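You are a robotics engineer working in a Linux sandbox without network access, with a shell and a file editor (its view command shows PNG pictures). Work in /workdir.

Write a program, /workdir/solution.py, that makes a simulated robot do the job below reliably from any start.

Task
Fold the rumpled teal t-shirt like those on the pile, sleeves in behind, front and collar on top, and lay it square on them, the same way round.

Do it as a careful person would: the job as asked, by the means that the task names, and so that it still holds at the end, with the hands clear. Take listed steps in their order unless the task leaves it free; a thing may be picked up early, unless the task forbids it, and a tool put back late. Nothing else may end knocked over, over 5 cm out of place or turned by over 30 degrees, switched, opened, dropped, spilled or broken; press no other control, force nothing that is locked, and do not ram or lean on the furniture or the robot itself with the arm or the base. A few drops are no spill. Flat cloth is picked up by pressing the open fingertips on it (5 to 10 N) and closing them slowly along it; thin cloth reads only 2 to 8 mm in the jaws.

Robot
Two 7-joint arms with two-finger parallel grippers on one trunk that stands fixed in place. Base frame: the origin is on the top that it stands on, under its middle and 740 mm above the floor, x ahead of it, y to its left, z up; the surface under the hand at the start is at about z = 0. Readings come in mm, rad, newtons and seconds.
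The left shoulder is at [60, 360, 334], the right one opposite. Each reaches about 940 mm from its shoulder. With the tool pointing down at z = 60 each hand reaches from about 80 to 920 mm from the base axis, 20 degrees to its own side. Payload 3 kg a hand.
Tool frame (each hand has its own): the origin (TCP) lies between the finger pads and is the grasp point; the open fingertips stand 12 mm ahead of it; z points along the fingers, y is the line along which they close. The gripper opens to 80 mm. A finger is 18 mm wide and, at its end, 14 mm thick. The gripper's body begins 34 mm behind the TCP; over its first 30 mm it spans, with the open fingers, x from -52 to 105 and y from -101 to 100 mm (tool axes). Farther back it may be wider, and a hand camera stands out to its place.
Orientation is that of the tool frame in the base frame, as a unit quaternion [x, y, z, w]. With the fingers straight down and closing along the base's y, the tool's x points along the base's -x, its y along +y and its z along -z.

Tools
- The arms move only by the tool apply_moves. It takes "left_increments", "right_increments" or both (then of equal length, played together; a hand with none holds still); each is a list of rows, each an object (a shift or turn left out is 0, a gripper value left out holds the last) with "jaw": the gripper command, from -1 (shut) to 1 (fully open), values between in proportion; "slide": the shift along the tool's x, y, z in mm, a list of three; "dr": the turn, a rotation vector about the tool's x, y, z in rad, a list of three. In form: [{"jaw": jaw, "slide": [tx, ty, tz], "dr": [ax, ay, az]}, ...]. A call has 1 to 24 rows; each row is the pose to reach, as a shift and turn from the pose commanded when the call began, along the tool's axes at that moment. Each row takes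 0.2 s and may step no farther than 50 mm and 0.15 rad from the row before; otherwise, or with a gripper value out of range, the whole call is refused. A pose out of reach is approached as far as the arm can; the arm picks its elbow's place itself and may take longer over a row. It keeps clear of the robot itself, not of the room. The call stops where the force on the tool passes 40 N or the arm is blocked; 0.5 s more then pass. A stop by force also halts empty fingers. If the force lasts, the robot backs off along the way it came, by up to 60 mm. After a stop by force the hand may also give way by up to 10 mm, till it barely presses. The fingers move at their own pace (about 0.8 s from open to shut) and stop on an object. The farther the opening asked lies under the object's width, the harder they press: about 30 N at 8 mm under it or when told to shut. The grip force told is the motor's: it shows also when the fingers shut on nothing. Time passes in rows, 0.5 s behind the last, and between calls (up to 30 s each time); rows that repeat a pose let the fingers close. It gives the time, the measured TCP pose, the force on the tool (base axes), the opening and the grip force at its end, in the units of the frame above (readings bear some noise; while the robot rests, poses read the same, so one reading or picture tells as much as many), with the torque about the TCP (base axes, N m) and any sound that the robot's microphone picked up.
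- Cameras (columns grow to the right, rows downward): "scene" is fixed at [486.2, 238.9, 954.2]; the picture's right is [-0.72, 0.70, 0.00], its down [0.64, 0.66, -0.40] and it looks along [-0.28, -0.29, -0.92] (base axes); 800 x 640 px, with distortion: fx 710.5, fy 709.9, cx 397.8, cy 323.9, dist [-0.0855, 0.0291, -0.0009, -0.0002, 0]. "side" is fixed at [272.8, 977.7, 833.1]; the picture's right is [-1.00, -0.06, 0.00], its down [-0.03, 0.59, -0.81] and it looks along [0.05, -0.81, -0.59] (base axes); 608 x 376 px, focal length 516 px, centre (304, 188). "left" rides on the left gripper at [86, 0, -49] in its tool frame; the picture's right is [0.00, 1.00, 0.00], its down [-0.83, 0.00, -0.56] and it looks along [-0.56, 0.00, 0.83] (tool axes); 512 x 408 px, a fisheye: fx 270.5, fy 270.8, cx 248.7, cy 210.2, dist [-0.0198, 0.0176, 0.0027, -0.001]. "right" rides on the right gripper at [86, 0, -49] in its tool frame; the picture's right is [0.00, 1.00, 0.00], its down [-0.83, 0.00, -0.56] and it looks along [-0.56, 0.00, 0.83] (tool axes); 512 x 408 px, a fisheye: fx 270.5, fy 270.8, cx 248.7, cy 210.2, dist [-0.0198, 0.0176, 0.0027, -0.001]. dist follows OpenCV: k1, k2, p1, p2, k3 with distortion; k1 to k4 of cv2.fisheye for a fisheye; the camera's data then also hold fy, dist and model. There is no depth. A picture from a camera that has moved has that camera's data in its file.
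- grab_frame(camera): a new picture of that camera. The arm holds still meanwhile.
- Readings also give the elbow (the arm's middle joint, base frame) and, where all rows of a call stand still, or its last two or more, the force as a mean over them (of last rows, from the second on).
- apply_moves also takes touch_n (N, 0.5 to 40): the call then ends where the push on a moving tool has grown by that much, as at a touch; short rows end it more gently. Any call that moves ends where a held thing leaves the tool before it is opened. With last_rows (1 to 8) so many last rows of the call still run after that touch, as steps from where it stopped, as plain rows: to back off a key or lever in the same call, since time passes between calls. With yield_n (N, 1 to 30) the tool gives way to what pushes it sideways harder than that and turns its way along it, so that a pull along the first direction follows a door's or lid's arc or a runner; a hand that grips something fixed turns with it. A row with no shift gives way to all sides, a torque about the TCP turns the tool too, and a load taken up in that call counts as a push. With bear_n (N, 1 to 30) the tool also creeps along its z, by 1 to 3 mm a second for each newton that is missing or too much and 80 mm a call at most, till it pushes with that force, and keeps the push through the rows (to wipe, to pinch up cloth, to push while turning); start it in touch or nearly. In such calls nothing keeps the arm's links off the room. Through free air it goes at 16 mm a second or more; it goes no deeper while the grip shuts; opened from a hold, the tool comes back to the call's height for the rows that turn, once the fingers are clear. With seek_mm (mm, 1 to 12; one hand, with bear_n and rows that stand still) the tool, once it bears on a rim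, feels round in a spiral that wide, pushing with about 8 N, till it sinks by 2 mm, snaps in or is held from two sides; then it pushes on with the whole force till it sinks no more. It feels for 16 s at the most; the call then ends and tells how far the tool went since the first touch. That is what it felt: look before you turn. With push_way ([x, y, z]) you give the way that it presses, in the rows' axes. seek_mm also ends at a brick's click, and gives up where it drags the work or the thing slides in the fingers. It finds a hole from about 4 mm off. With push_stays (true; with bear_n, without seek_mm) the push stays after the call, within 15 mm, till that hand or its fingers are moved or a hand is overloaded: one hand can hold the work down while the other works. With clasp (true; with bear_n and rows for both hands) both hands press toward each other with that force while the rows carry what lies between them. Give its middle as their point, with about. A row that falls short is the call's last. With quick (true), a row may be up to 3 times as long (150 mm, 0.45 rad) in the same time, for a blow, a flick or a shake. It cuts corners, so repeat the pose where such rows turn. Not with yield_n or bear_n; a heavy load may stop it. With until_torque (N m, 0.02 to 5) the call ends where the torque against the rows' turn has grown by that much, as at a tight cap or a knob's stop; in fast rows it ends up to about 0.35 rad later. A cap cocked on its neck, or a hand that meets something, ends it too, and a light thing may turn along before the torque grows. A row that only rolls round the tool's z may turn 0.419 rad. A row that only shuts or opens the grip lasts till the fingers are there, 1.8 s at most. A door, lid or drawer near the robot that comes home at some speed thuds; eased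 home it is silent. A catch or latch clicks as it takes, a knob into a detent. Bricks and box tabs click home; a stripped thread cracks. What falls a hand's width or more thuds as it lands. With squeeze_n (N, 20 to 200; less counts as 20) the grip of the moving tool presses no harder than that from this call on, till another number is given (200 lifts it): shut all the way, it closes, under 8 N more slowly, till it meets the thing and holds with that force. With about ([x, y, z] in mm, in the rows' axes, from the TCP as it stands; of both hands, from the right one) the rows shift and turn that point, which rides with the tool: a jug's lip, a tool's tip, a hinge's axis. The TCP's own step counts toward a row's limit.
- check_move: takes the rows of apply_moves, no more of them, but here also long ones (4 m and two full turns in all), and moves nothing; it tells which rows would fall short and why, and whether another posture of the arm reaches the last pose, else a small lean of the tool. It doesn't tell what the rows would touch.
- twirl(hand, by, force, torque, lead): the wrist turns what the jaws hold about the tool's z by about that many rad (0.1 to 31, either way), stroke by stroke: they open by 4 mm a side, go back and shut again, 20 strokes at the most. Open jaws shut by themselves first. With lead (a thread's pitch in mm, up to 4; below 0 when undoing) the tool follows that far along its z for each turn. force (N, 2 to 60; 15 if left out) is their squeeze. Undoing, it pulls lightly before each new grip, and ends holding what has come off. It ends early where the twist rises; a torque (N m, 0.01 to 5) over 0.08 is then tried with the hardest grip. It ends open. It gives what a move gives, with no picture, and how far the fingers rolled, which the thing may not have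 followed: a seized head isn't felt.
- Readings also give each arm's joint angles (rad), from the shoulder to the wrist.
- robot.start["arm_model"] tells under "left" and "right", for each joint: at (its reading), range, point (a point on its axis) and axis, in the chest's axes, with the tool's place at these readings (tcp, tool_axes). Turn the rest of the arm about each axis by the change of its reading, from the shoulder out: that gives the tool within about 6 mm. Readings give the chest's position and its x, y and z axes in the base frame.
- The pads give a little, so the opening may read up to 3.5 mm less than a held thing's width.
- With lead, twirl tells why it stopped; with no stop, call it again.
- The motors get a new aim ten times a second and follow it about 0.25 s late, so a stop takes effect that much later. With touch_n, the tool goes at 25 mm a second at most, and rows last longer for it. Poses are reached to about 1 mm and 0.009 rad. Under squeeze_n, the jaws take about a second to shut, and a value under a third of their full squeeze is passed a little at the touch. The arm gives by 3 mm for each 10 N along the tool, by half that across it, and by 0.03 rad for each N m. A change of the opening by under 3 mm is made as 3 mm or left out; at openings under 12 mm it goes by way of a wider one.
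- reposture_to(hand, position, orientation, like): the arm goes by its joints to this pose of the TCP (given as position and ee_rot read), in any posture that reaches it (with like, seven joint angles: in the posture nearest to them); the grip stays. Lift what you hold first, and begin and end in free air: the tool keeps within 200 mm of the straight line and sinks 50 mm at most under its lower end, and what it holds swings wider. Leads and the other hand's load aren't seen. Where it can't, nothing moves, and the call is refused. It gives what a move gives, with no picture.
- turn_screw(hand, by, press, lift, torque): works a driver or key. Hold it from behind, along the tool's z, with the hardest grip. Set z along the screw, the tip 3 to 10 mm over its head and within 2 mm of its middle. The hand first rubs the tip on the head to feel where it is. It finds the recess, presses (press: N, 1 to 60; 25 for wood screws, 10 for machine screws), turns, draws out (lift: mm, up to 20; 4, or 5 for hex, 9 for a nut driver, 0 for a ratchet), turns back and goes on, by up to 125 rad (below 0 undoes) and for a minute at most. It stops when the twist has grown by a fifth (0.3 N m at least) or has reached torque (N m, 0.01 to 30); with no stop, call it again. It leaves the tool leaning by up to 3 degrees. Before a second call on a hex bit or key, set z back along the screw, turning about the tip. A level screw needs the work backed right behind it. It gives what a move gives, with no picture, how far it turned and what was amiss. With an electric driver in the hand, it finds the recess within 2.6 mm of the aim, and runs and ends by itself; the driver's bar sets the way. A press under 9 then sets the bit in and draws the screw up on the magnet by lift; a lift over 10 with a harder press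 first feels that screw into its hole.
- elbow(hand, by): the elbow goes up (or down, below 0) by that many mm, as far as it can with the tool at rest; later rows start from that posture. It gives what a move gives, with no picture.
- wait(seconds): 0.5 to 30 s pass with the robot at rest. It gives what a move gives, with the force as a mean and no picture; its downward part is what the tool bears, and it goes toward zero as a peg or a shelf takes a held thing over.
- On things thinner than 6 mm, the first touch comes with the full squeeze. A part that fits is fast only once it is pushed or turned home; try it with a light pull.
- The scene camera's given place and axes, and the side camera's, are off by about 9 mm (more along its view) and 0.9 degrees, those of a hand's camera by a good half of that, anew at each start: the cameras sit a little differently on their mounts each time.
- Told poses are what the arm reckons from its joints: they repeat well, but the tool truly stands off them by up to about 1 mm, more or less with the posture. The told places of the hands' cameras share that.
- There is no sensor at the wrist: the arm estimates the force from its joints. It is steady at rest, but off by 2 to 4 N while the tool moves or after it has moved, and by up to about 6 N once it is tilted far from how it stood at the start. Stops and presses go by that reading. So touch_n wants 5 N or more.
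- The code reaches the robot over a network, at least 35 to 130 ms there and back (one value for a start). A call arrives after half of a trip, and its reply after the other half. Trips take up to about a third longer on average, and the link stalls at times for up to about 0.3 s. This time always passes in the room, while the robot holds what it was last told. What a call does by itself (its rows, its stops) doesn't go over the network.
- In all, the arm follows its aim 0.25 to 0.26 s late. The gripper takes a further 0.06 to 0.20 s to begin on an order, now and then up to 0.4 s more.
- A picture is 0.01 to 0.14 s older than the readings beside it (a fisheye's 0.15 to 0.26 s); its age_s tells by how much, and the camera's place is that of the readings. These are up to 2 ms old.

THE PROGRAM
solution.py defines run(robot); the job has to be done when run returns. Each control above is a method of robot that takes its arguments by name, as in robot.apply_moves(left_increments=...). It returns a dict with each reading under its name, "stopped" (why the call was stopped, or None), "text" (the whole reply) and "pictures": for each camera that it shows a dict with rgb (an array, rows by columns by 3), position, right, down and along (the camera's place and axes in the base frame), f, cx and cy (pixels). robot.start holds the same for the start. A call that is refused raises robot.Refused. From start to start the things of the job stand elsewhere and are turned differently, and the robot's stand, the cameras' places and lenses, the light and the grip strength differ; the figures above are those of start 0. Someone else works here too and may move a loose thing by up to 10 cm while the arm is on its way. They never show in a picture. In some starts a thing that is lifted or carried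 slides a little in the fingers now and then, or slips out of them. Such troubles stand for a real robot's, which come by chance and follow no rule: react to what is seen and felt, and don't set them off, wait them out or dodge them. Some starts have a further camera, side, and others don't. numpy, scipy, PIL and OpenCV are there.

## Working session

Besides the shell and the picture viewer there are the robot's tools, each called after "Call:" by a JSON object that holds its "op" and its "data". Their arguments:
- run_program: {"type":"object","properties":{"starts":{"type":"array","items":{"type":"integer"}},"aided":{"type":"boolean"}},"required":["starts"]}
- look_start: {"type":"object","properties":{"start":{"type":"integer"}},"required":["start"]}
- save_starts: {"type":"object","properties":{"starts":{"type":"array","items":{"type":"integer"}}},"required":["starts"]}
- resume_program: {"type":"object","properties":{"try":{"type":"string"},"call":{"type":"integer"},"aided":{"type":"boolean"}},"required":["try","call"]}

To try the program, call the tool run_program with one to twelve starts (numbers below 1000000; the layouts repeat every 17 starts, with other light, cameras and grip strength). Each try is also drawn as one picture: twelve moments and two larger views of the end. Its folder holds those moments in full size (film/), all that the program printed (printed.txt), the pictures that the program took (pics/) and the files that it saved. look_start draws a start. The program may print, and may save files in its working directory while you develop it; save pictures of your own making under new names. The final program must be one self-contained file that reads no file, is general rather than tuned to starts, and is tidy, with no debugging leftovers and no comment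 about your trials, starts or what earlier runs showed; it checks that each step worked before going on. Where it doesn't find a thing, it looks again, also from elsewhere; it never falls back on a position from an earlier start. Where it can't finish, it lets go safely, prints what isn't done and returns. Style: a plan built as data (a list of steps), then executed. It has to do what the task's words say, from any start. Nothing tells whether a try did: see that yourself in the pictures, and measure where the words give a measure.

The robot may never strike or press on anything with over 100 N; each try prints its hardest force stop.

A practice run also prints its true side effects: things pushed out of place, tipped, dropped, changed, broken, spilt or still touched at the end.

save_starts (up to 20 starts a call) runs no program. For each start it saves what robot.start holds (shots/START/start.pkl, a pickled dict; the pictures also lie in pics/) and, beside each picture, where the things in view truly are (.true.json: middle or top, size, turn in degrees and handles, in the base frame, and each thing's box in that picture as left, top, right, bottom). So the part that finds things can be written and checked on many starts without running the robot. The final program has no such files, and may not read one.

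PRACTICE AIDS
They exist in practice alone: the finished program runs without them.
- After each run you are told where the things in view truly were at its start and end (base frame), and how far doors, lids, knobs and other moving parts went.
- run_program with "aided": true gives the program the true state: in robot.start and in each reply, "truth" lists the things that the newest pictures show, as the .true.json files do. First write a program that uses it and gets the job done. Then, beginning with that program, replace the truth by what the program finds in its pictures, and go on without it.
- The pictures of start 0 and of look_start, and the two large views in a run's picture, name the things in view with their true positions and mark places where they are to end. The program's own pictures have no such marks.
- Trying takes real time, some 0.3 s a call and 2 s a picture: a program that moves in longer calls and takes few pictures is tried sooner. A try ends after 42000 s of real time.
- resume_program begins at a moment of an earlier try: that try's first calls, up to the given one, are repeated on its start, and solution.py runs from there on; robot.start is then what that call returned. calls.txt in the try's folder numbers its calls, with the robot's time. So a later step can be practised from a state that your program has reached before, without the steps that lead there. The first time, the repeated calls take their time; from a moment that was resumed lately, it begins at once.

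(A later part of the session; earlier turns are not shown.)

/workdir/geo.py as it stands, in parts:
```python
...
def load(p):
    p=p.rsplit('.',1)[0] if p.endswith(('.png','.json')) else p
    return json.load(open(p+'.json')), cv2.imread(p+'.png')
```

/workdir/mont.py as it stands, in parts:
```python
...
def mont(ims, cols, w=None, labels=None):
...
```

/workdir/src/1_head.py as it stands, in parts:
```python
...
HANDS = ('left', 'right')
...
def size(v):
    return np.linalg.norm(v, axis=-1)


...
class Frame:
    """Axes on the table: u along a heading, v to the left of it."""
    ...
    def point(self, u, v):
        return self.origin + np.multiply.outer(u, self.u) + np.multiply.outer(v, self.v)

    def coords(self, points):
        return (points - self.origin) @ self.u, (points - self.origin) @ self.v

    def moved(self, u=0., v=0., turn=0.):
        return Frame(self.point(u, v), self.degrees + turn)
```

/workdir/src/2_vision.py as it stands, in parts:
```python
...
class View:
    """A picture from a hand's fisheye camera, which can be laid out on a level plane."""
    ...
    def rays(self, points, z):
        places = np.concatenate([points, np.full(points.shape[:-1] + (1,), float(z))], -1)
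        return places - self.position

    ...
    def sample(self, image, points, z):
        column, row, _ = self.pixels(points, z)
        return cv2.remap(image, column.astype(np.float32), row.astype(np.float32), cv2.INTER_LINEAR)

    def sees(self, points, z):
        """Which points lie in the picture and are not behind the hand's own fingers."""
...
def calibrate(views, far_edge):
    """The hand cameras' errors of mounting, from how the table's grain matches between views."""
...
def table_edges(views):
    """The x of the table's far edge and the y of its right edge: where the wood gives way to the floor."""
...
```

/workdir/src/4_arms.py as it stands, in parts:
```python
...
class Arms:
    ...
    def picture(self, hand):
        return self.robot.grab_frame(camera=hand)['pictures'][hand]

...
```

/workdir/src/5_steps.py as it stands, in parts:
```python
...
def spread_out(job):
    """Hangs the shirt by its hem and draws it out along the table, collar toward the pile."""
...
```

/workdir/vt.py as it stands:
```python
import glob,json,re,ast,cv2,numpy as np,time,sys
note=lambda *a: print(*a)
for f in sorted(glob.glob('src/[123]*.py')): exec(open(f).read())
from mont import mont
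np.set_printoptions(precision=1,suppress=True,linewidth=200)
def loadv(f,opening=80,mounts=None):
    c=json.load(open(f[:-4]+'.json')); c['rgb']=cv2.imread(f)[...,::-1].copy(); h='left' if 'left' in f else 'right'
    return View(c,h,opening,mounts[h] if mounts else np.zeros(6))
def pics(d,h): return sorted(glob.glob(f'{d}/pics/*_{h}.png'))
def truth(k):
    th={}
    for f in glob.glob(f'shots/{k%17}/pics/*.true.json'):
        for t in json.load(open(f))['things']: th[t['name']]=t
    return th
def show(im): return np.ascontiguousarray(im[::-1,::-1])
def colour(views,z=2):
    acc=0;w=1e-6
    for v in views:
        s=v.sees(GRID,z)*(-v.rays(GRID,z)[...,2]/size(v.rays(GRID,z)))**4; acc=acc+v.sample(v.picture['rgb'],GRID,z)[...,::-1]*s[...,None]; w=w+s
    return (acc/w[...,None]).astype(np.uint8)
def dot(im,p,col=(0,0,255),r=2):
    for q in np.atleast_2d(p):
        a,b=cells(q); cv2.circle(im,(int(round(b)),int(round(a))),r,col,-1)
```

View /workdir/runs/008_start34/film.png

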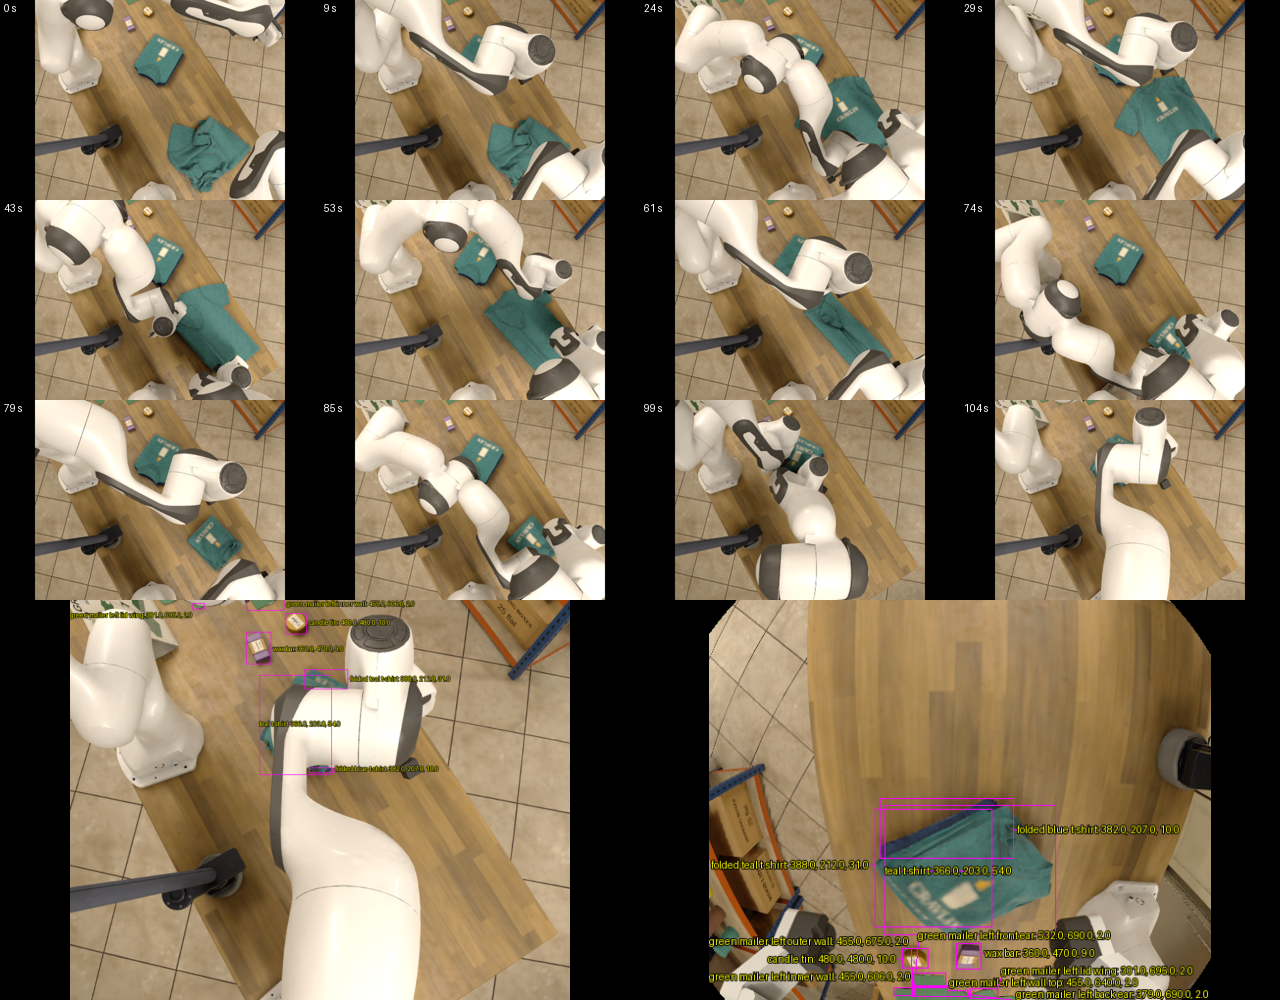

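```bash
cd /workdir && ls runs/008_start34/pics | grep png | tr '\n' ' '; grep -n '^  pic\|^\[' runs/008_start34/log.txt | cut -c1-40 | tr '\n' ';' | cut -c1-1500; for k in 35 36 40 41 43 45 46 48; do echo "== $k"; grep -h 'NOTE\|TROUBLE\|^layout' runs/008_start$k/log.txt | cut -c1-260; done
```

```text
000_left.png 000_right.png 000_scene.png 000_side.png 002_left.png 003_right.png 005_left.png 006_right.png 009_left.png 010_right.png 011_scene.png 012_side.png 014_left.png 015_right.png 020_side.png 023_side.png 026_left.png 027_right.png 028_scene.png 029_side.png 031_left.png 032_right.png 037_side.png 042_left.png 043_right.png 044_scene.png 045_side.png 047_left.png 048_right.png 053_side.png 057_left.png 058_right.png 059_scene.png 060_side.png 062_left.png 063_right.png 068_side.png 069_left.png 070_right.png 073_side.png 077_left.png 078_right.png 079_scene.png 080_side.png 082_left.png 083_right.png 090_left.png 091_right.png 094_side.png 097_scene.png 098_side.png 099_left.png 100_right.png 2:  pic 2 left;3:  pic 3 right;4:  pic 5 left;5:  pic 6 right;6:  pic 8 left;7:  pic 9 right;9:[5.6 r66 c11] END survey | l [419, 9, ;11:  pic 13 left;12:  pic 14 right;14:[15.4 r408 c16] pinched | l [397, -15;16:[20.0 r680 c18] hang | l [306, 91, 43;18:[23.9 r852 c20] laid | l [301, -352, ;20:  pic 23 left;21:  pic 24 right;22:[28.8 r937 c26] END spread_out | l [4;25:  pic 28 left;26:  pic 29 right;28:[34.9 r1071 c31] pinched | l [538, 0,;31:[39.5 r1255 c33] up | l [619, 11, 366;33:  pic 37 left;34:  pic 38 right;35:[46.9 r1481 c40] END turn_over | l [4;38:  pic 42 left;39:  pic 43 right;41:[53.2 r1616 c45] pinched | l [579, -5;43:[56.4 r1726 c47] over | l [344, -99, ;45:  pic 50 left;46:  pic 51 right;47:[60.3 r1789 c53] END fold_side | l [3;50:  pic 55 left;51:  pic 56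 right;53:[68.0 r1939 c58] pinched | l [283, -3;55:[71.6 r2083 c60] rolled | l [327, -25;57:  pic 61 left;58:  pic 62 right;60:[73.6 r2167 c64] folded | l [347, -34;62:  pic 67 left;63:  pic 68 right;64:[78.8 r2291 c70] END fold_across | l ;67:  pic 72 left;68:  pic 73 right;70:[87.9 r2494 c75] pinched | l [355, -3;72:  pic 78 left;73:  pic 79 right;74:[95.1 r2756 c79] carried | l [463, 33;76:[98.8 r2883 c81] placed | l [272, 230;78:[103.4 r2979 c85] END stack | l [389,;80:  pic 86 left;81:  pic 87 right;
== 35
layout 1 {'ROLL': 100, 'SIDE_LEAN': 15, 'CLOSING': 4, 'STACK_OPENING': 56}
[65.0 r2092 c56] TROUBLE the fingers do not get hold of the cloth | l [581, -10, 15] Fz9 o4.1 | r [620, -271, 44] Fz2 o32.1 | q [0.6, 0.8, 0.1, 1.8, -0.2, 0.6, -0.6] [0.2, 0.6, -0.0, 2.1, -0.1, 0.5, -1.5]
== 36
layout 2 {'ROLL': 130, 'SIDE_LEAN': 0, 'CLOSING': 4, 'STACK_OPENING': 48}
  NOTE None left hand out of reach, approached as far as the arm can: row 1 (row 1: the arm would meet the robot's body; short by 5.0 mm and 0.0 rad)
[81.0 r2413 c70] TROUBLE a hand did not get through (out of reach) | l [269, -282, 114] Fz1 o4.7 | r [416, -250, 110] Fz-2 o6.2 | q [1.5, 0.6, -0.2, 1.8, -0.3, 0.6, 1.8] [0.0, 0.1, 0.3, 2.6, -0.2, 0.7, -2.9]
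== 40
layout 6 {'ROLL': 100, 'SIDE_LEAN': 0, 'CLOSING': 4, 'STACK_OPENING': 64}
  NOTE None left hand out of reach, approached as far as the arm can: row 1 (row 1: the arm would meet the robot's body; short by 4.0 mm and 0.0 rad)
[79.8 r2472 c67] TROUBLE a hand did not get through (out of reach) | l [276, -289, 90] Fz1 o3.7 | r [421, -260, 90] Fz0 o2.0 | q [-1.2, -0.9, 2.4, 1.7, 0.5, 0.7, 1.3] [0.7, 0.1, -0.4, 2.6, -0.0, 0.7, -3.0]
== 41
layout 7 {'ROLL': 130, 'SIDE_LEAN': 15, 'CLOSING': 4, 'STACK_OPENING': 64}
[56.6 r1846 c44] TROUBLE the shirt does not lie flat on its front | l [398, 48, 309] Fz0 o80.1 | r [400, -331, 310] Fz1 o79.6 | q [-0.9, 0.6, 1.9, 2.3, -0.7, 1.4, -0.3] [0.1, -0.6, 0.1, 2.7, -0.2, 1.1, -1.3]
== 43
layout 9 {'ROLL': 70, 'SIDE_LEAN': 0, 'CLOSING': 7, 'STACK_OPENING': 56}
  NOTE None left hand out of reach, approached as far as the arm can: row 7 (row 7: the arm would meet the other arm; short by 19.0 mm and 0.0 rad)
[86.7 r2809 c72] TROUBLE a hand did not get through (out of reach) | l [302, -372, 99] Fz0 o44.0 | r [449, -341, 119] Fz-1 o43.5 | q [-1.6, -0.9, 2.9, 1.3, -0.0, 0.7, 1.6] [0.3, 0.1, -0.2, 2.6, -0.2, 0.7, -3.1]
== 45
layout 11 {'ROLL': 100, 'SIDE_LEAN': 15, 'CLOSING': 7, 'STACK_OPENING': 56}
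  NOTE None left hand out of reach, approached as far as the arm can: row 12 (row 12: the arm would meet the other arm; short by 7.0 mm and 0.0 rad)
[87.5 r2790 c66] TROUBLE a hand did not get through (out of reach) | l [263, -240, 97] Fz1 o3.0 | r [414, -217, 95] Fz-0 o1.9 | q [-1.2, -0.7, 2.4, 1.9, 0.4, 0.6, 1.3] [0.2, 0.1, 0.2, 2.6, -0.1, 0.7, -2.9]
== 46
layout 12 {'ROLL': 130, 'SIDE_LEAN': 0, 'CLOSING': 7, 'STACK_OPENING': 48}
[49.2 r1540 c44] TROUBLE the shirt does not lie flat on its front | l [399, -22, 310] Fz1 o80.0 | r [401, -401, 310] Fz1 o79.6 | q [-0.6, 0.7, 1.7, 2.1, -0.8, 1.4, -0.2] [-0.1, -0.6, 0.1, 2.7, -0.2, 1.0, -1.5]
== 48
layout 14 {'ROLL': 100, 'SIDE_LEAN': 0, 'CLOSING': 7, 'STACK_OPENING': 64}
  NOTE None left hand out of reach, approached as far as the arm can: row 7 (row 7: the arm would meet the other arm; short by 20.0 mm and 0.0 rad)
[78.0 r2410 c69] TROUBLE a hand did not get through (out of reach) | l [307, -376, 98] Fz1 o43.5 | r [454, -347, 118] Fz-1 o44.2 | q [-1.6, -1.0, 2.8, 1.3, 0.0, 0.8, 1.5] [0.3, 0.1, -0.2, 2.6, -0.2, 0.7, -3.1]
```

```bash
cd /workdir && cat > st.py <<'EOF'
"""Stage viewer: st.py RUN STAGE [starts...]  -> tmp/a.png (top views, robot at the bottom, +y to the left)"""
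from vt import *
import os,pickle
def stages(d):
    """label of the event that follows (or precedes) each pair of hand pictures"""
    L,R=pics(d,'left')[1:],pics(d,'right')[1:]; lines=open(d+'/log.txt').read().split('\n'); out={}; n=0; last=''
    for i,l in enumerate(lines):
        if l.startswith('['): last=l.split('] ')[1].split(' |')[0]
        if l.startswith('  pic') and l.endswith('right'):
            nx=lines[i+1]; tag='hover' if nx.startswith('moved?') else (nx.split('] ')[1].split(' |')[0] if nx.startswith('[') else 'after '+last)
            if tag=='hover': tag='hover '+str(sum(k.startswith('hover') for k in out))
            out[tag]=(L[n],R[n]); n+=1
    return out
def cal(d):
    f=d+'/cal.pkl'
    if not os.path.exists(f):
        vs=[loadv(p) for h in HANDS for p in pics(d,h)[:4]]; m=calibrate(vs,table_edges(vs)[0]); pickle.dump((m,{h:np.median([v.wood for v in vs if v.hand==h],0) for h in HANDS}),open(f,'wb'))
    return pickle.load(open(f,'rb'))
def views(d,tag,opening=80):
    m,w=cal(d); S=stages(d); key=[k for k in S if tag in k]
    if not key: return None
    out=[]
    for f,h in zip(S[key[-1]],HANDS):
        c=json.load(open(f[:-4]+'.json')); c['rgb']=cv2.imread(f)[...,::-1].copy(); out.append(View(c,h,opening,m[h],w[h]))
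    return out
def top(vs,F,us,vv,z,res=1.,gain=1.5):
    G=F.point(*np.meshgrid(np.arange(us[1],us[0],-res),np.arange(vv[1],vv[0],-res),indexing='ij')); acc=0; w=1e-9
    for v in vs:
        s=v.sees(G,z)*(-v.rays(G,z)[...,2]/size(v.rays(G,z)))**30; acc=acc+v.sample(v.picture['rgb'],G,z)[...,::-1]*s[...,None]; w=w+s
    return np.clip(acc/w[...,None]*gain,0,255).astype(np.uint8)
def logged(d,word):
    t=open(d+'/log.txt').read(); m=re.search(word+r' \[ *([-\d.]+) +([-\d.]+) *\] ([-\d.]+)',t)
    return Frame([float(m[1]),float(m[2])],float(m[3])) if m else None
def dirs(run,ks=()): return [d for d in sorted(glob.glob(f'runs/{run}_start*'),key=lambda d:int(d.split('start')[1])) if not ks or d.split('start')[1] in ks]
if __name__=='__main__':
    run,tag=sys.argv[1:3]; ims=[];lab=[]
    for d in dirs(run,sys.argv[3:]):
        vs=views(d,{'flat':'END spread_out','turned':'END turn_over','strip':'END fold_side','packet':'END fold_across','end':'after END stack'}[tag])
        if not vs: continue
        if tag=='end':
            F=logged(d,'pile'); im=top(vs,F,(-150,150),(-140,140),55,0.8)
            cv2.rectangle(im,(int(51/.8),int(40/.8)),(int(229/.8),int(260/.8)),(0,0,255),1)
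        elif tag=='packet':
            F=logged(d,'packet') or logged(d,'strip').moved(260); im=top(vs,F,(-260,30),(-130,130),14,0.8)
        elif tag=='strip':
            F=logged(d,'strip.*\n(?:.*\n)*strip') ; im=top(vs,F,(-30,460),(-125,125),10,1.)
        else:
            c=(vs[0].position+vs[1].position)[:2]/2; im=top(vs,Frame([410,c[1]],0),(-230,230),(-270,270),3,1.3)
        ims.append(im); lab.append(d.split('start')[1])
    cv2.imwrite('tmp/a.png',mont(ims,{'strip':6,'flat':4,'turned':4}.get(tag,4),None,lab))
EOF
cat mont.py; python st.py 008 flat
```

```text
import cv2, numpy as np, sys
def mont(ims, cols, w=None, labels=None):
    out=[]
    for i,im in enumerate(ims):
        if w: im=cv2.resize(im,(w,int(round(im.shape[0]*w/im.shape[1]))),interpolation=cv2.INTER_AREA)
        else: im=im.copy()
        if im.ndim==2: im=cv2.cvtColor(im,cv2.COLOR_GRAY2BGR)
        if labels is not None:
            cv2.putText(im,str(labels[i]),(5,18),0,0.55,(0,0,0),3);cv2.putText(im,str(labels[i]),(5,18),0,0.55,(0,255,255),1)
        out.append(im)
    H=max(i.shape[0] for i in out);W=max(i.shape[1] for i in out)
    rows=(len(out)+cols-1)//cols
    M=np.zeros((rows*H,cols*W,3),np.uint8)
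    for i,im in enumerate(out):
        M[(i//cols)*H:(i//cols)*H+im.shape[0],(i%cols)*W:(i%cols)*W+im.shape[1]]=im
    return M
```

View /workdir/tmp/a.png

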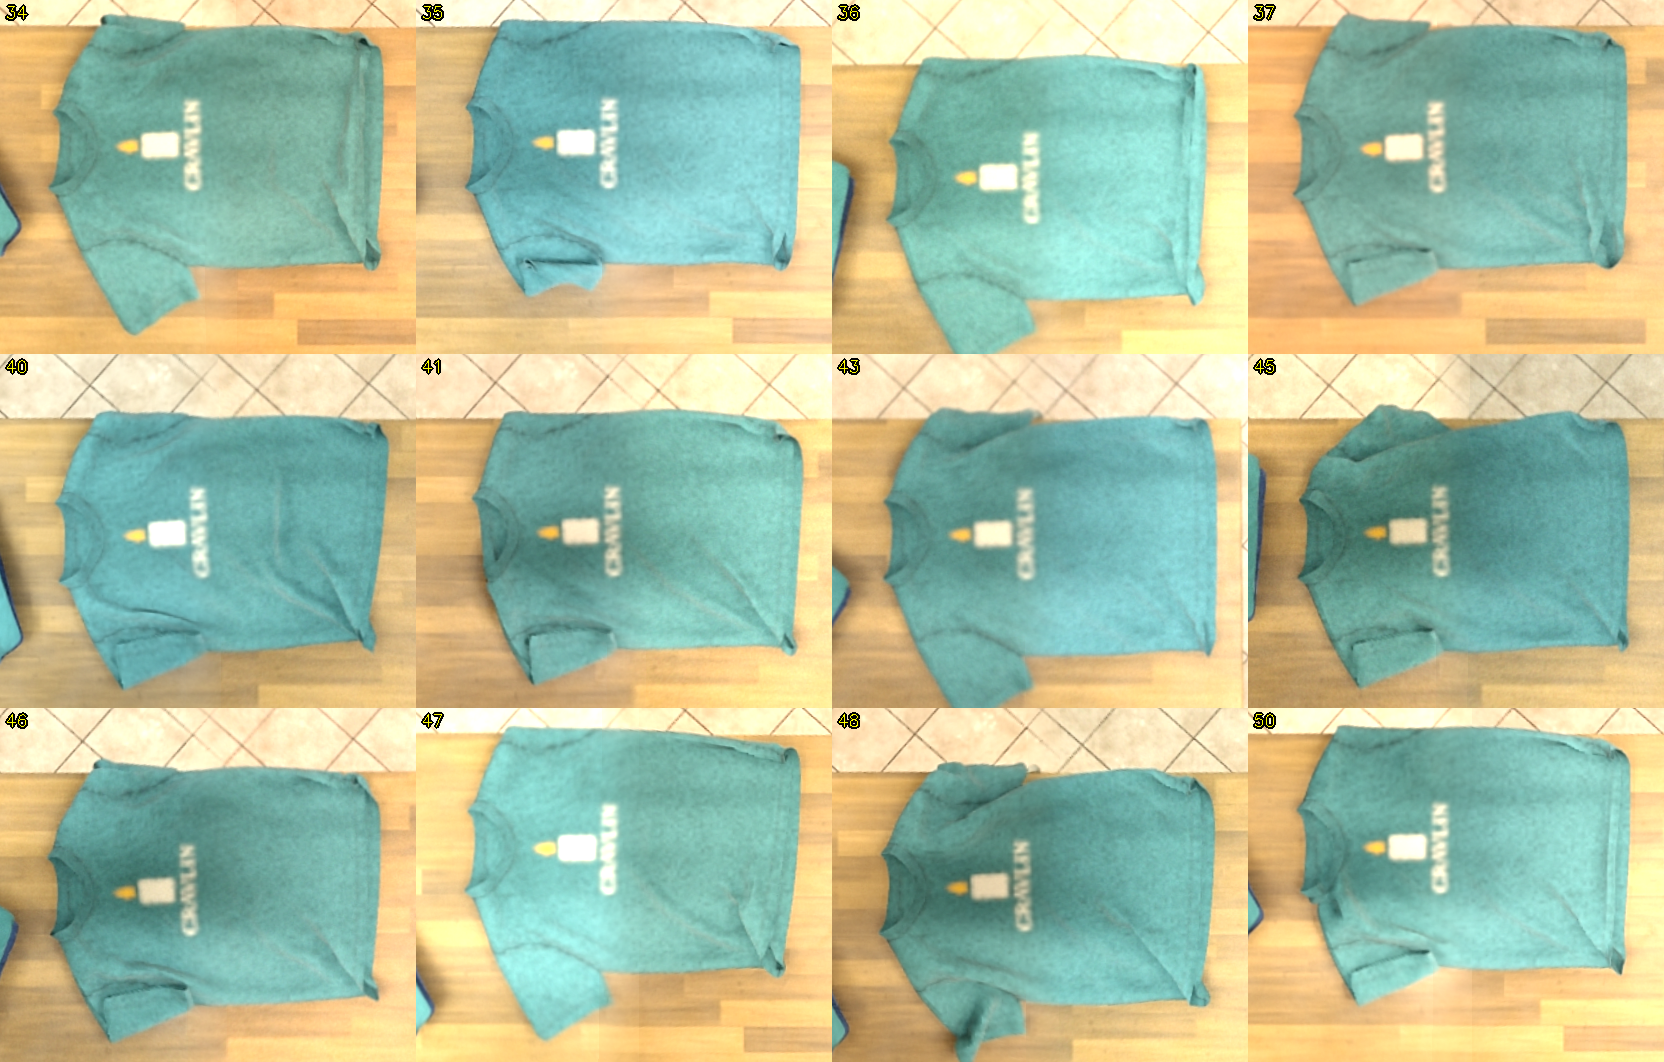

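```bash
cd /workdir && python st.py 008 turned; cp tmp/a.png tmp/b.png; sed -i "s/F=logged(d,'strip.\*\\\\n(?:.\*\\\\n)\*strip') ;/F=logged(d,'\\\\nstrip');/; s/logged(d,'strip').moved/logged(d,'\\\\nstrip').moved/" st.py; python st.py 008 strip; grep -h '^turned\|^strip' runs/008_*/log.txt | cut -c1-150
```

```text
turned [257.2 -18.5] -78.723 off -0.103 -0.009 length 431.599 width 241.862
strip [ 439.4 -423. ] 102.018 length 429.565 widths [171.4 172.2 175.9 176.  172.  167.7 165.3 166.4 166.  165.7]
turned [257.2  44.7] -75.954 off -0.132 0.039 length 421.404 width 272.163
turned [ 204.3 -101.7] -76.619 off -4.56 0.028 length 414.137 width 242.087
strip [ 395.1 -484.9] 103.375 length 417.305 widths [183.5 188.6 180.4 178.3 178.4 177.4 172.9 172.6 169.5 164.4]
turned [252.6  38.7] -76.87 off -6.127 0.023 length 434.687 width 244.006
strip [ 450.5 -365.4] 103.43 length 436.993 widths [169.9 173.7 174.5 174.5 175.  171.3 169.6 169.4 170.5 168.7]
turned [205.2 -78.1] -77.041 off -1.988 0.02 length 430.062 width 242.34
strip [ 393.8 -477.4] 102.572 length 431.385 widths [188.5 186.1 182.2 179.8 177.  174.9 172.8 171.1 168.7 167.7]
turned [215.1  38.9] -79.474 off 8.085 -0.022 length 411.008 width 282.292
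turned [205.4 -34.8] -77.144 off -2.202 0.019 length 430.428 width 245.888
strip [ 392.3 -435.4] 102.081 length 431.378 widths [182.  179.  181.9 179.4 175.5 174.6 173.7 170.2 168.4 165.3]
turned [196.2 -17.7] -77.801 off -11.816 0.007 length 424.123 width 260.41
strip [ 376.8 -414.9] 101.778 length 425.892 widths [168.1 171.5 175.9 175.1 172.7 172.4 169.6 168.4 166.3 165.6]
turned [234.7 -34.4] -81.644 off 25.146 -0.06 length 404.068 width 282.527
turned [263.2 -41.4] -77.564 off 3.119 0.011 length 436.663 width 243.704
strip [ 455.9 -447.4] 102.661 length 435.091 widths [177.9 179.4 177.  175.1 174.9 176.3 174.7 171.2 171.2 171.6]
turned [203.7  14.7] -77.633 off -3.909 0.01 length 434.871 width 251.208
strip [ 386.2 -390.5] 101.588 length 432.198 widths [171.2 172.3 171.8 172.7 172.7 173.5 171.  166.4 163.5 163.8]
turned [258.   18.2] -78.635 off 2.017 -0.007 length 440.233 width 240.823
strip [ 440.5 -395.6] 101.385 length 437.146 widths [164.8 168.4 168.4 169.1 171.4 171.4 171.5 169.4 169.9 168.1]
```

View /workdir/tmp/b.png

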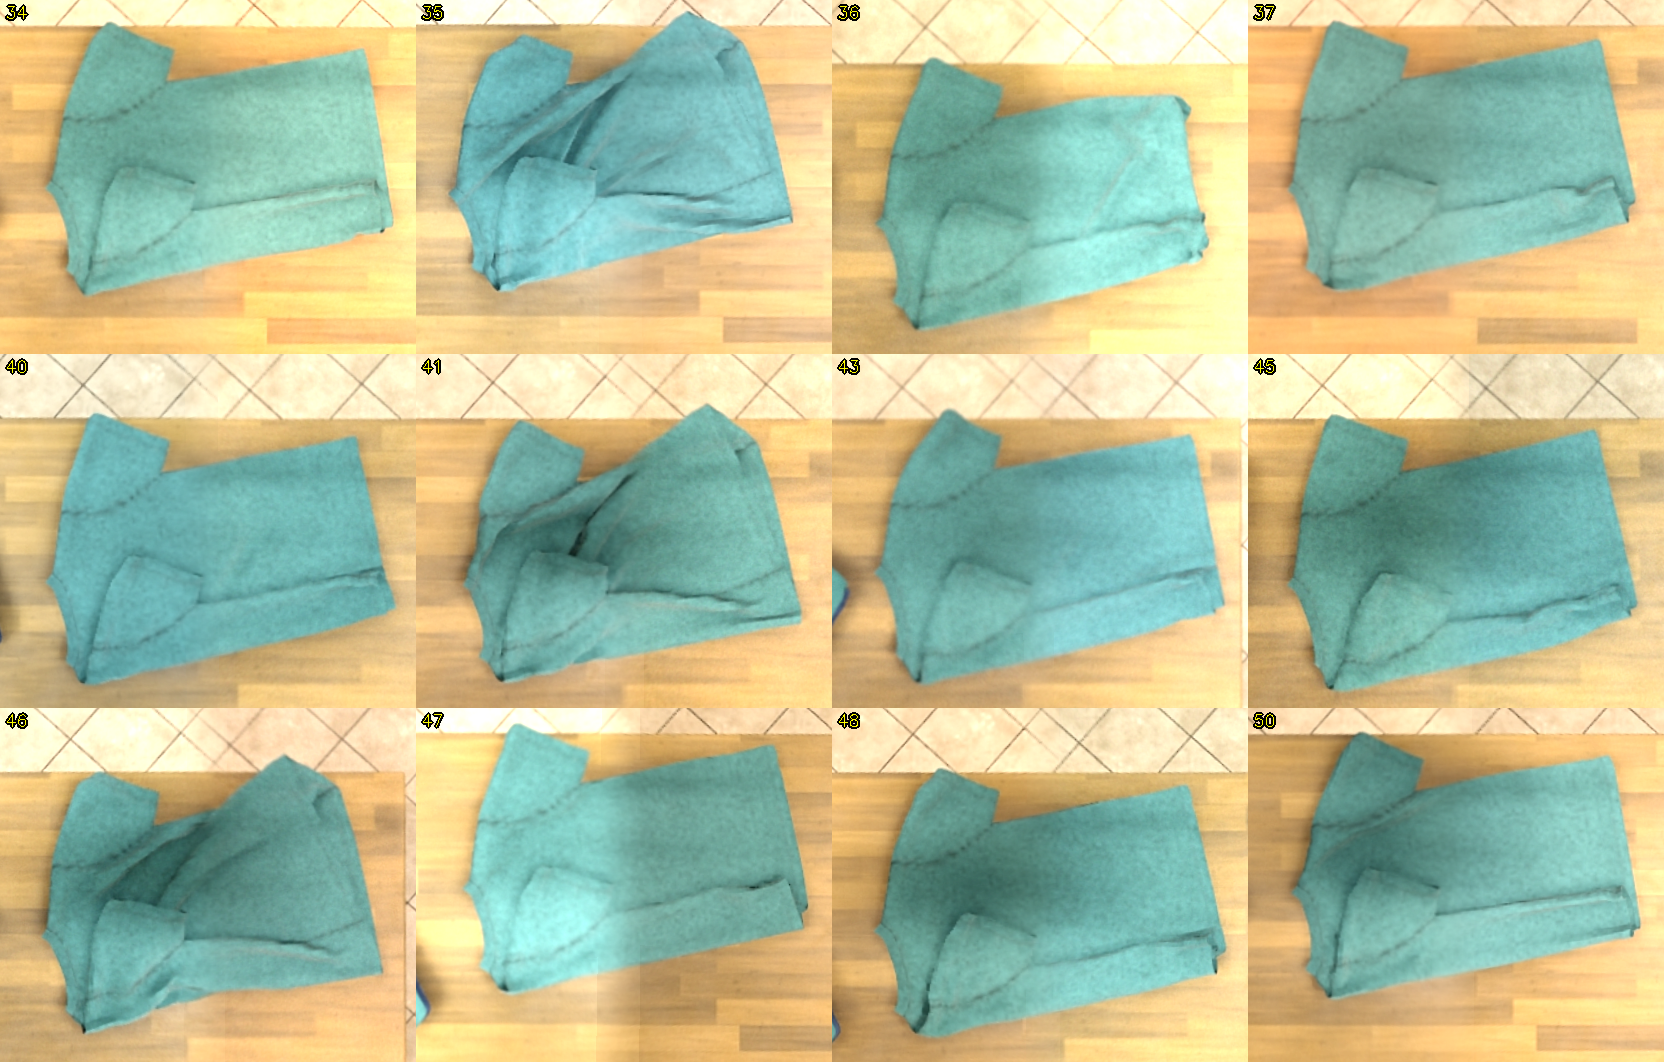

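View /workdir/tmp/a.png

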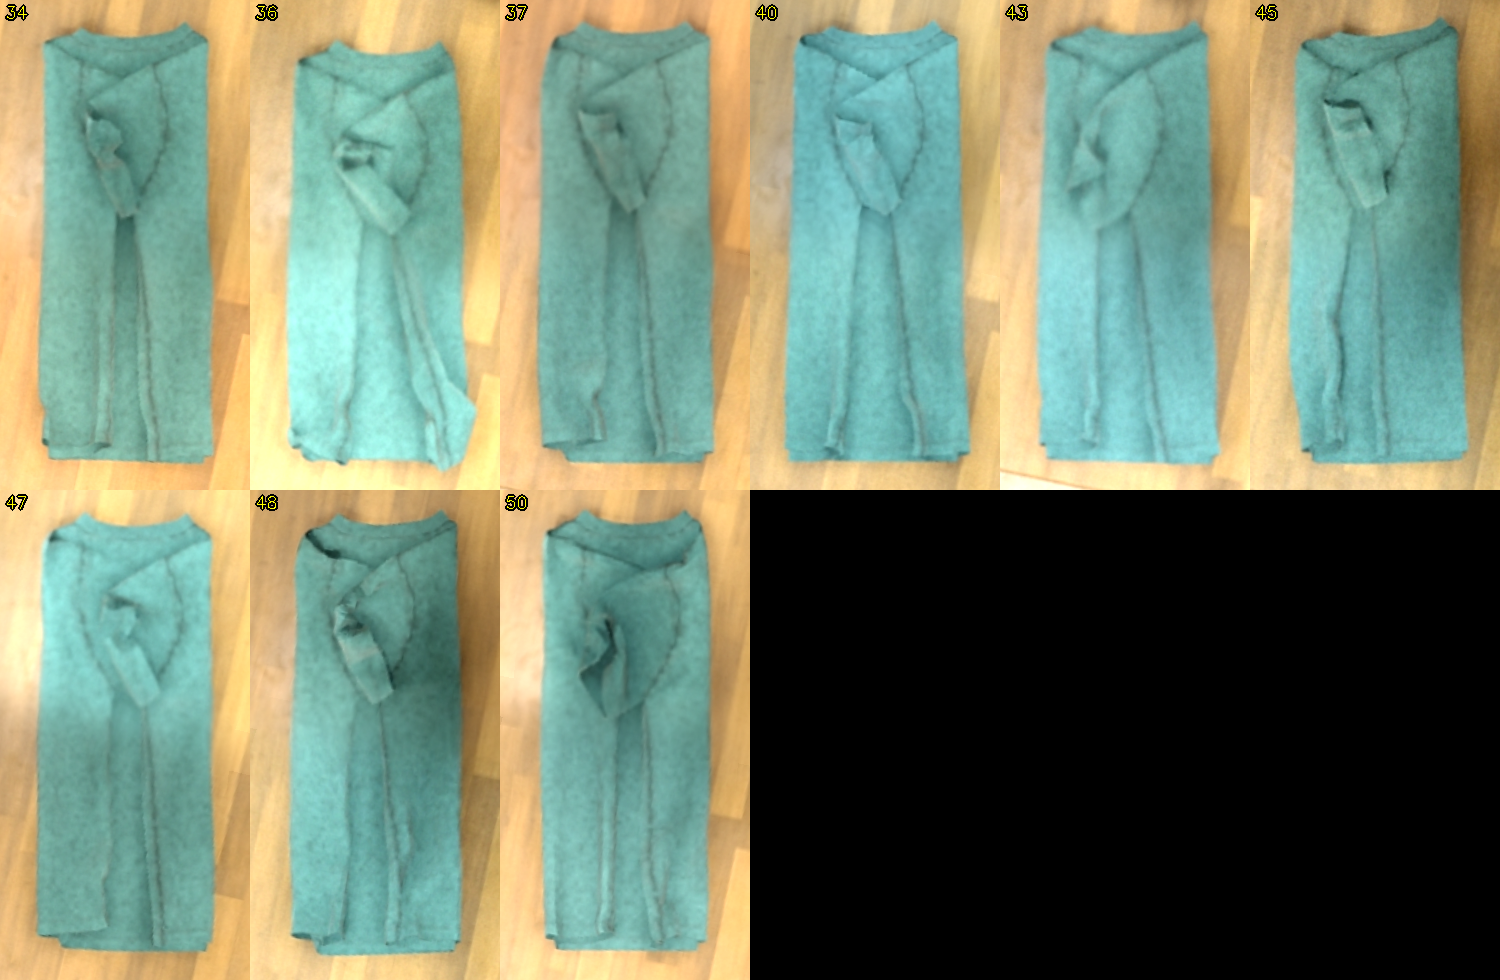

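```bash
cd /workdir && python st.py 008 packet; cp tmp/a.png tmp/b.png;  python st.py 008 end; python - <<'EOF'
import cv2,numpy as np
a=cv2.imread('tmp/b.png');b=cv2.imread('tmp/a.png'); W=max(a.shape[1],b.shape[1])
cv2.imwrite('tmp/a.png',np.vstack([np.pad(x,((0,0),(0,W-x.shape[1]),(0,0))) for x in (a,b)]))
EOF
for k in 34 35 37 41 46 47 48; do grep -A1 '] up' runs/008_start$k/log.txt | sed 's/| q .*//' ; ls runs/008_start$k/pics/*side.png 2>/dev/null | wc -l; done; ls runs/008_start35/film runs/008_start41/film
```

```text
[39.5 r1255 c33] up | l [619, 11, 366] Fz1 o4.0 | r [690, -330, 365] Fz-1 o3.4 
   own [[699, -368, 119], [718, -352, 305], [651, -25, 222], [644, -37, 27]] neck [618, 47, 274] top 368.0
14
[40.3 r1390 c33] up | l [620, 66, 367] Fz-0 o3.8 | r [694, -273, 365] Fz0 o2.5 
   own [[736, -252, 108], [707, -276, 293], [657, 47, 213], [612, 26, 30]] neck [614, 112, 271] top 368.0
8
[42.4 r1459 c33] up | l [620, 67, 367] Fz-0 o3.6 | r [693, -279, 366] Fz-1 o2.7 
   own [[678, -308, 107], [721, -285, 319], [641, 31, 222], [602, 19, 28]] neck [602, 99, 274] top 368.0
14
[48.4 r1648 c33] up | l [570, 67, 367] Fz-1 o3.6 | r [641, -273, 366] Fz-0 o2.1 
   own [[659, -266, 105], [654, -285, 293], [606, 41, 214], [537, 26, 28]] neck [567, 105, 269] top 366.0
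8
[41.5 r1336 c33] up | l [569, -2, 368] Fz-1 o4.3 | r [642, -348, 368] Fz1 o2.8 
   own [[670, -334, 110], [650, -353, 296], [598, -28, 212], [575, -36, 26]] neck [557, 29, 275] top 367.0
8
[42.0 r1364 c33] up | l [621, -7, 366] Fz-0 o4.1 | r [692, -354, 366] Fz-0 o2.6 
   own [[669, -391, 108], [715, -367, 304], [643, -49, 212], [593, -70, 28]] neck [620, 24, 264] top 366.0
14
[40.9 r1336 c33] up | l [569, 49, 366] Fz-0 o3.5 | r [640, -298, 367] Fz0 o2.2 
   own [[645, -319, 97], [663, -312, 319], [623, 0, 231], [585, -5, 26]] neck [554, 76, 267] top 368.0
12
runs/008_start35/film:
00_0s.png
01_5s.png
02_10s.png
03_25s.png
04_30s.png
05_30s.png
06_36s.png
07_44s.png
08_48s.png
09_60s.png
10_65s.png
11_65s.png

runs/008_start41/film:
00_0s.png
01_6s.png
02_11s.png
03_18s.png
04_26s.png
05_34s.png
06_37s.png
07_44s.png
08_52s.png
09_57s.png
10_57s.png
11_58s.png
```

View /workdir/tmp/a.png

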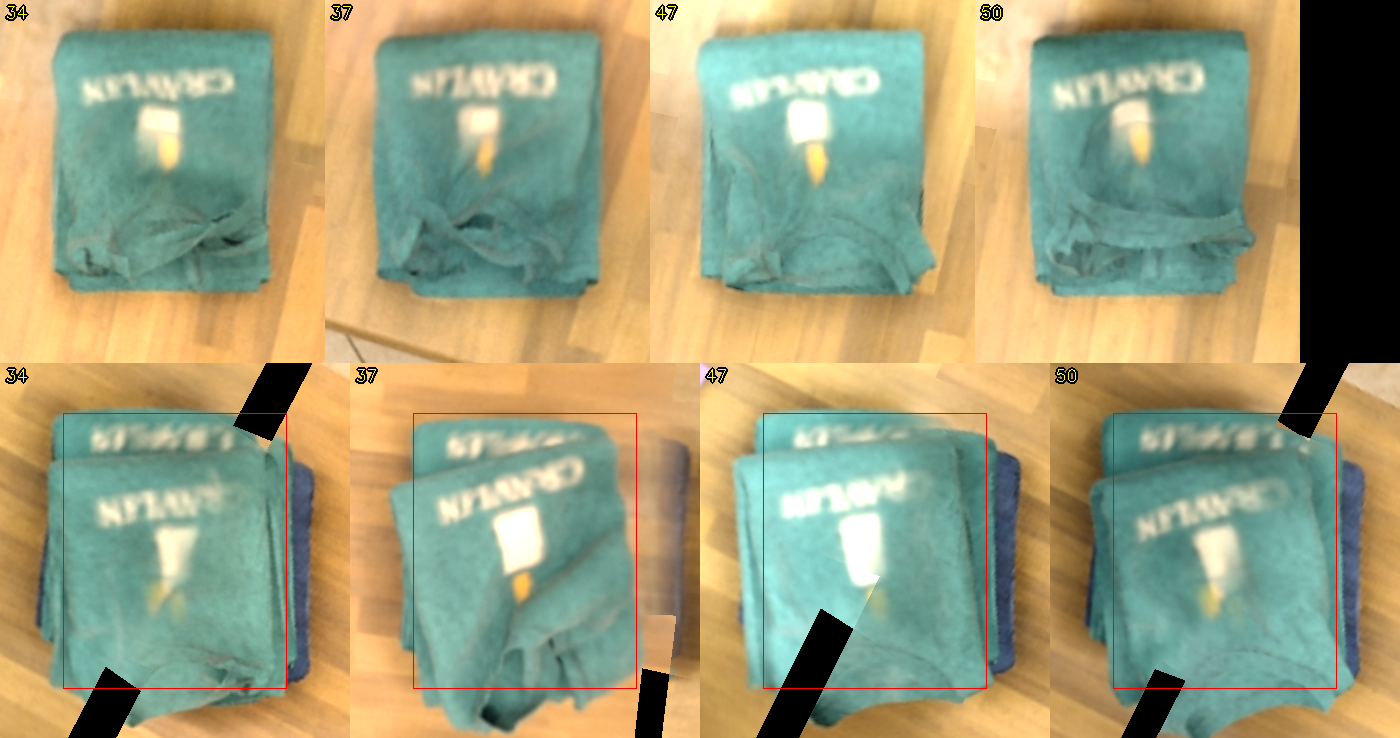

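```bash
cd /workdir && python - <<'EOF'
from st import *
ims=[];lab=[]
for d in dirs('008'):
    t=open(d+'/log.txt').read(); S=sorted(glob.glob(d+'/pics/*_side.png'))
    F=logged(d,'flat'); own=np.array(ast.literal_eval(re.search(r'END spread_out.*\n   own (.*) neck',t)[1]))
    pl=np.array([float(x) for x in re.findall(r'-?[\d.]+',re.search(r'turn \[\[(.*\n.*)\]\]',t)[1])]).reshape(2,2)
    up=np.array(ast.literal_eval(re.search(r'\] up .*\n   own (.*) neck',t)[1])); r=np.array(ast.literal_eval(re.search(r'\] up .*\| r (\[[^\]]*\])',t)[1]))
    print(d[-2:],'pinch u,v',np.array(F.coords(pl)).T.ravel(),'hem corners',np.array(F.coords(own[:2,:2])).T.ravel(),'up rel',(up[:2]-r).ravel())
    if len(S)>5 and d[-2:] in ('34','35','41','46','47','48'):
        im=cv2.imread(S[5]); ims.append(cv2.resize(im[40:300,0:330],None,fx=1.6,fy=1.6)); lab.append(d[-2:])
cv2.imwrite('tmp/a.png',mont(ims,3,None,lab))
EOF
```

```text
34 pinch u,v [ 45.   90.1 390.3  81.9] hem corners [ 409.7 -162.6  400.2  122.8] up rel [   9  -38 -246   28  -22  -60]
35 pinch u,v [ 44.9  90.  388.6  85.9] hem corners [ 401.5 -160.3  391.3  117.7] up rel [  42   21 -257   13   -3  -72]
36 pinch u,v [ 45.   90.  370.6  83.2] hem corners [ 388.1 -163.4  384.   127.7] up rel [ -40  -45 -252   31  -31  -36]
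37 pinch u,v [ 45.   90.  394.   78.6] hem corners [ 396.7 -164.8  405.1  113.1] up rel [ -15  -29 -259   28   -6  -47]
40 pinch u,v [ 45.   90.  393.4  72.7] hem corners [ 395.4 -169.9  417.2  111.3] up rel [ -21  -31 -259   18  -20  -52]
41 pinch u,v [ 45.1  90.1 390.1  77.4] hem corners [ 404.4 -167.9  391.8  104.8] up rel [  18    7 -261   13  -12  -73]
43 pinch u,v [ 45.   90.  389.9  87.6] hem corners [ 408.9 -164.2  405.8  130. ] up rel [ -19  -31 -259   24  -13  -57]
45 pinch u,v [ 45.1  90.1 382.6  93.2] hem corners [ 402.4 -166.9  396.5  120.8] up rel [ -32  -36 -263   19  -12  -32]
46 pinch u,v [ 45.   90.1 396.3  80.8] hem corners [ 418.7 -158.2  398.5  125.2] up rel [  28   14 -258    8   -5  -72]
47 pinch u,v [ 45.1  90.  396.1  77.9] hem corners [ 405.9 -162.   414.1  118. ] up rel [ -23  -37 -258   23  -13  -62]
48 pinch u,v [ 45.   89.9 393.6  84. ] hem corners [ 404.8 -166.1  404.5  113.4] up rel [   5  -21 -270   23  -14  -48]
50 pinch u,v [ 45.   89.9 389.6  75.2] hem corners [ 410.9 -168.3  404.4  103. ] up rel [  -1  -41 -246   32  -19  -58]
```

View /workdir/tmp/a.png

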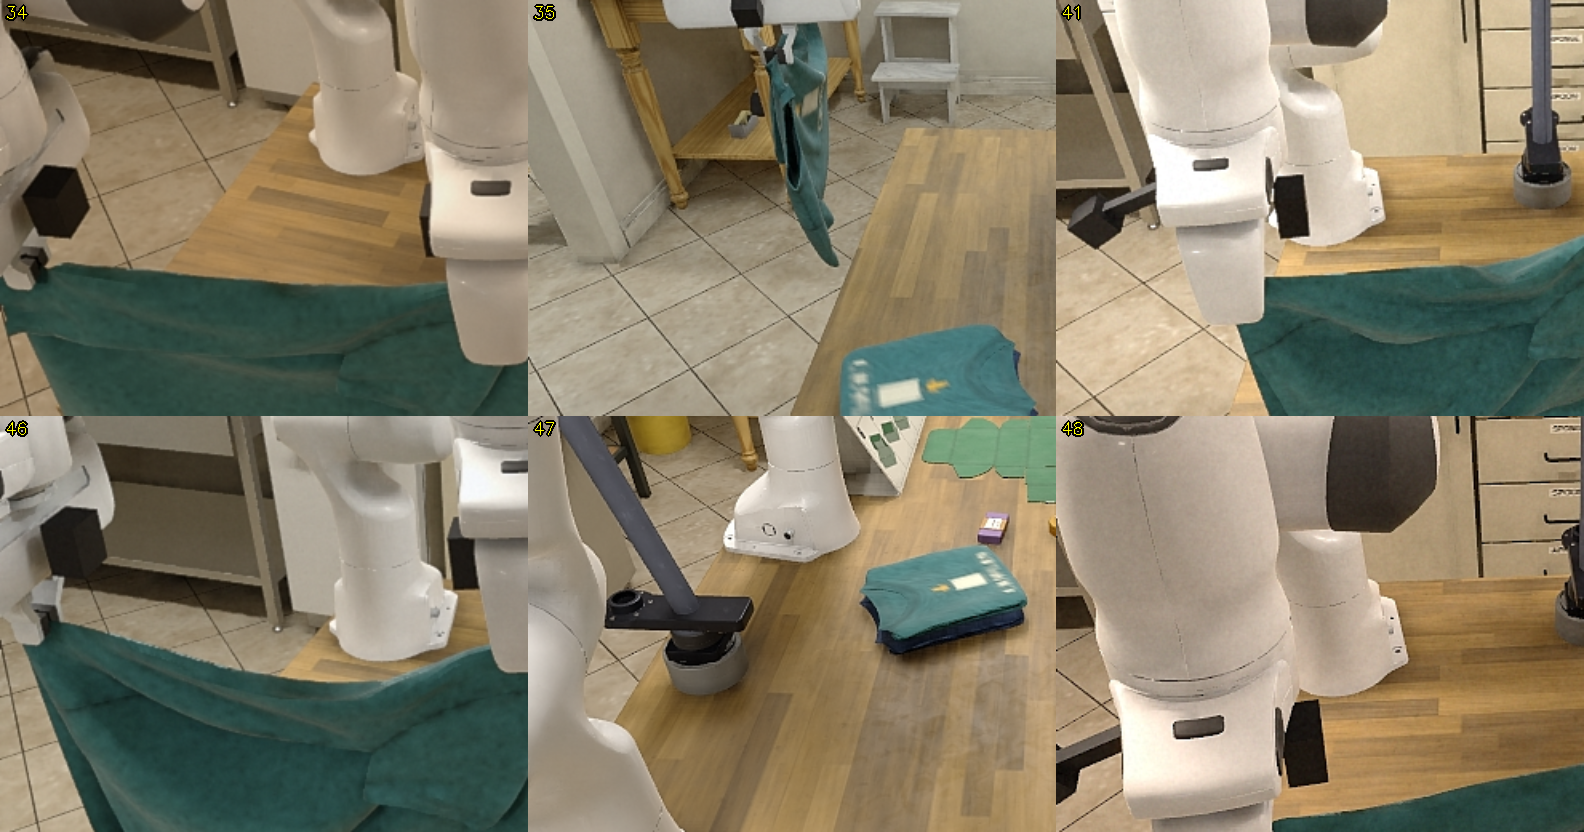

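```bash
cd /workdir && python - <<'EOF'
from st import *
ims=[];lab=[]
for d in dirs('008'):
    t=open(d+'/log.txt').read(); S=stages(d)
    im=cv2.imread(S['hover 1'][1]); ims.append(np.clip(im[90:408,60:460]*1.4,0,255).astype(np.uint8)); 
    p=re.findall(r'pinched.*\| r (\[[^\]]*\]) Fz\S+ o(\S+)',t)[1]; u=re.search(r'\] up .*\| r \[[^\]]*\] Fz\S+ o(\S+)',t)[1]
    lab.append(d[-2:]+' '+p[1]+' '+u)
cv2.imwrite('tmp/a.png',mont(ims,4,None,lab))
EOF
cat runs/008_start46/calls.txt | sed -n 28,36p | cut -c1-200
```

```text
28 32.0 s grab_frame
29 32.1 s grab_frame
30 33.5 s apply_moves
31 36.9 s apply_moves
32 41.5 s apply_moves
33 41.6 s grab_frame
34 45.4 s apply_moves
35 47.4 s apply_moves
36 49.2 s apply_moves
```

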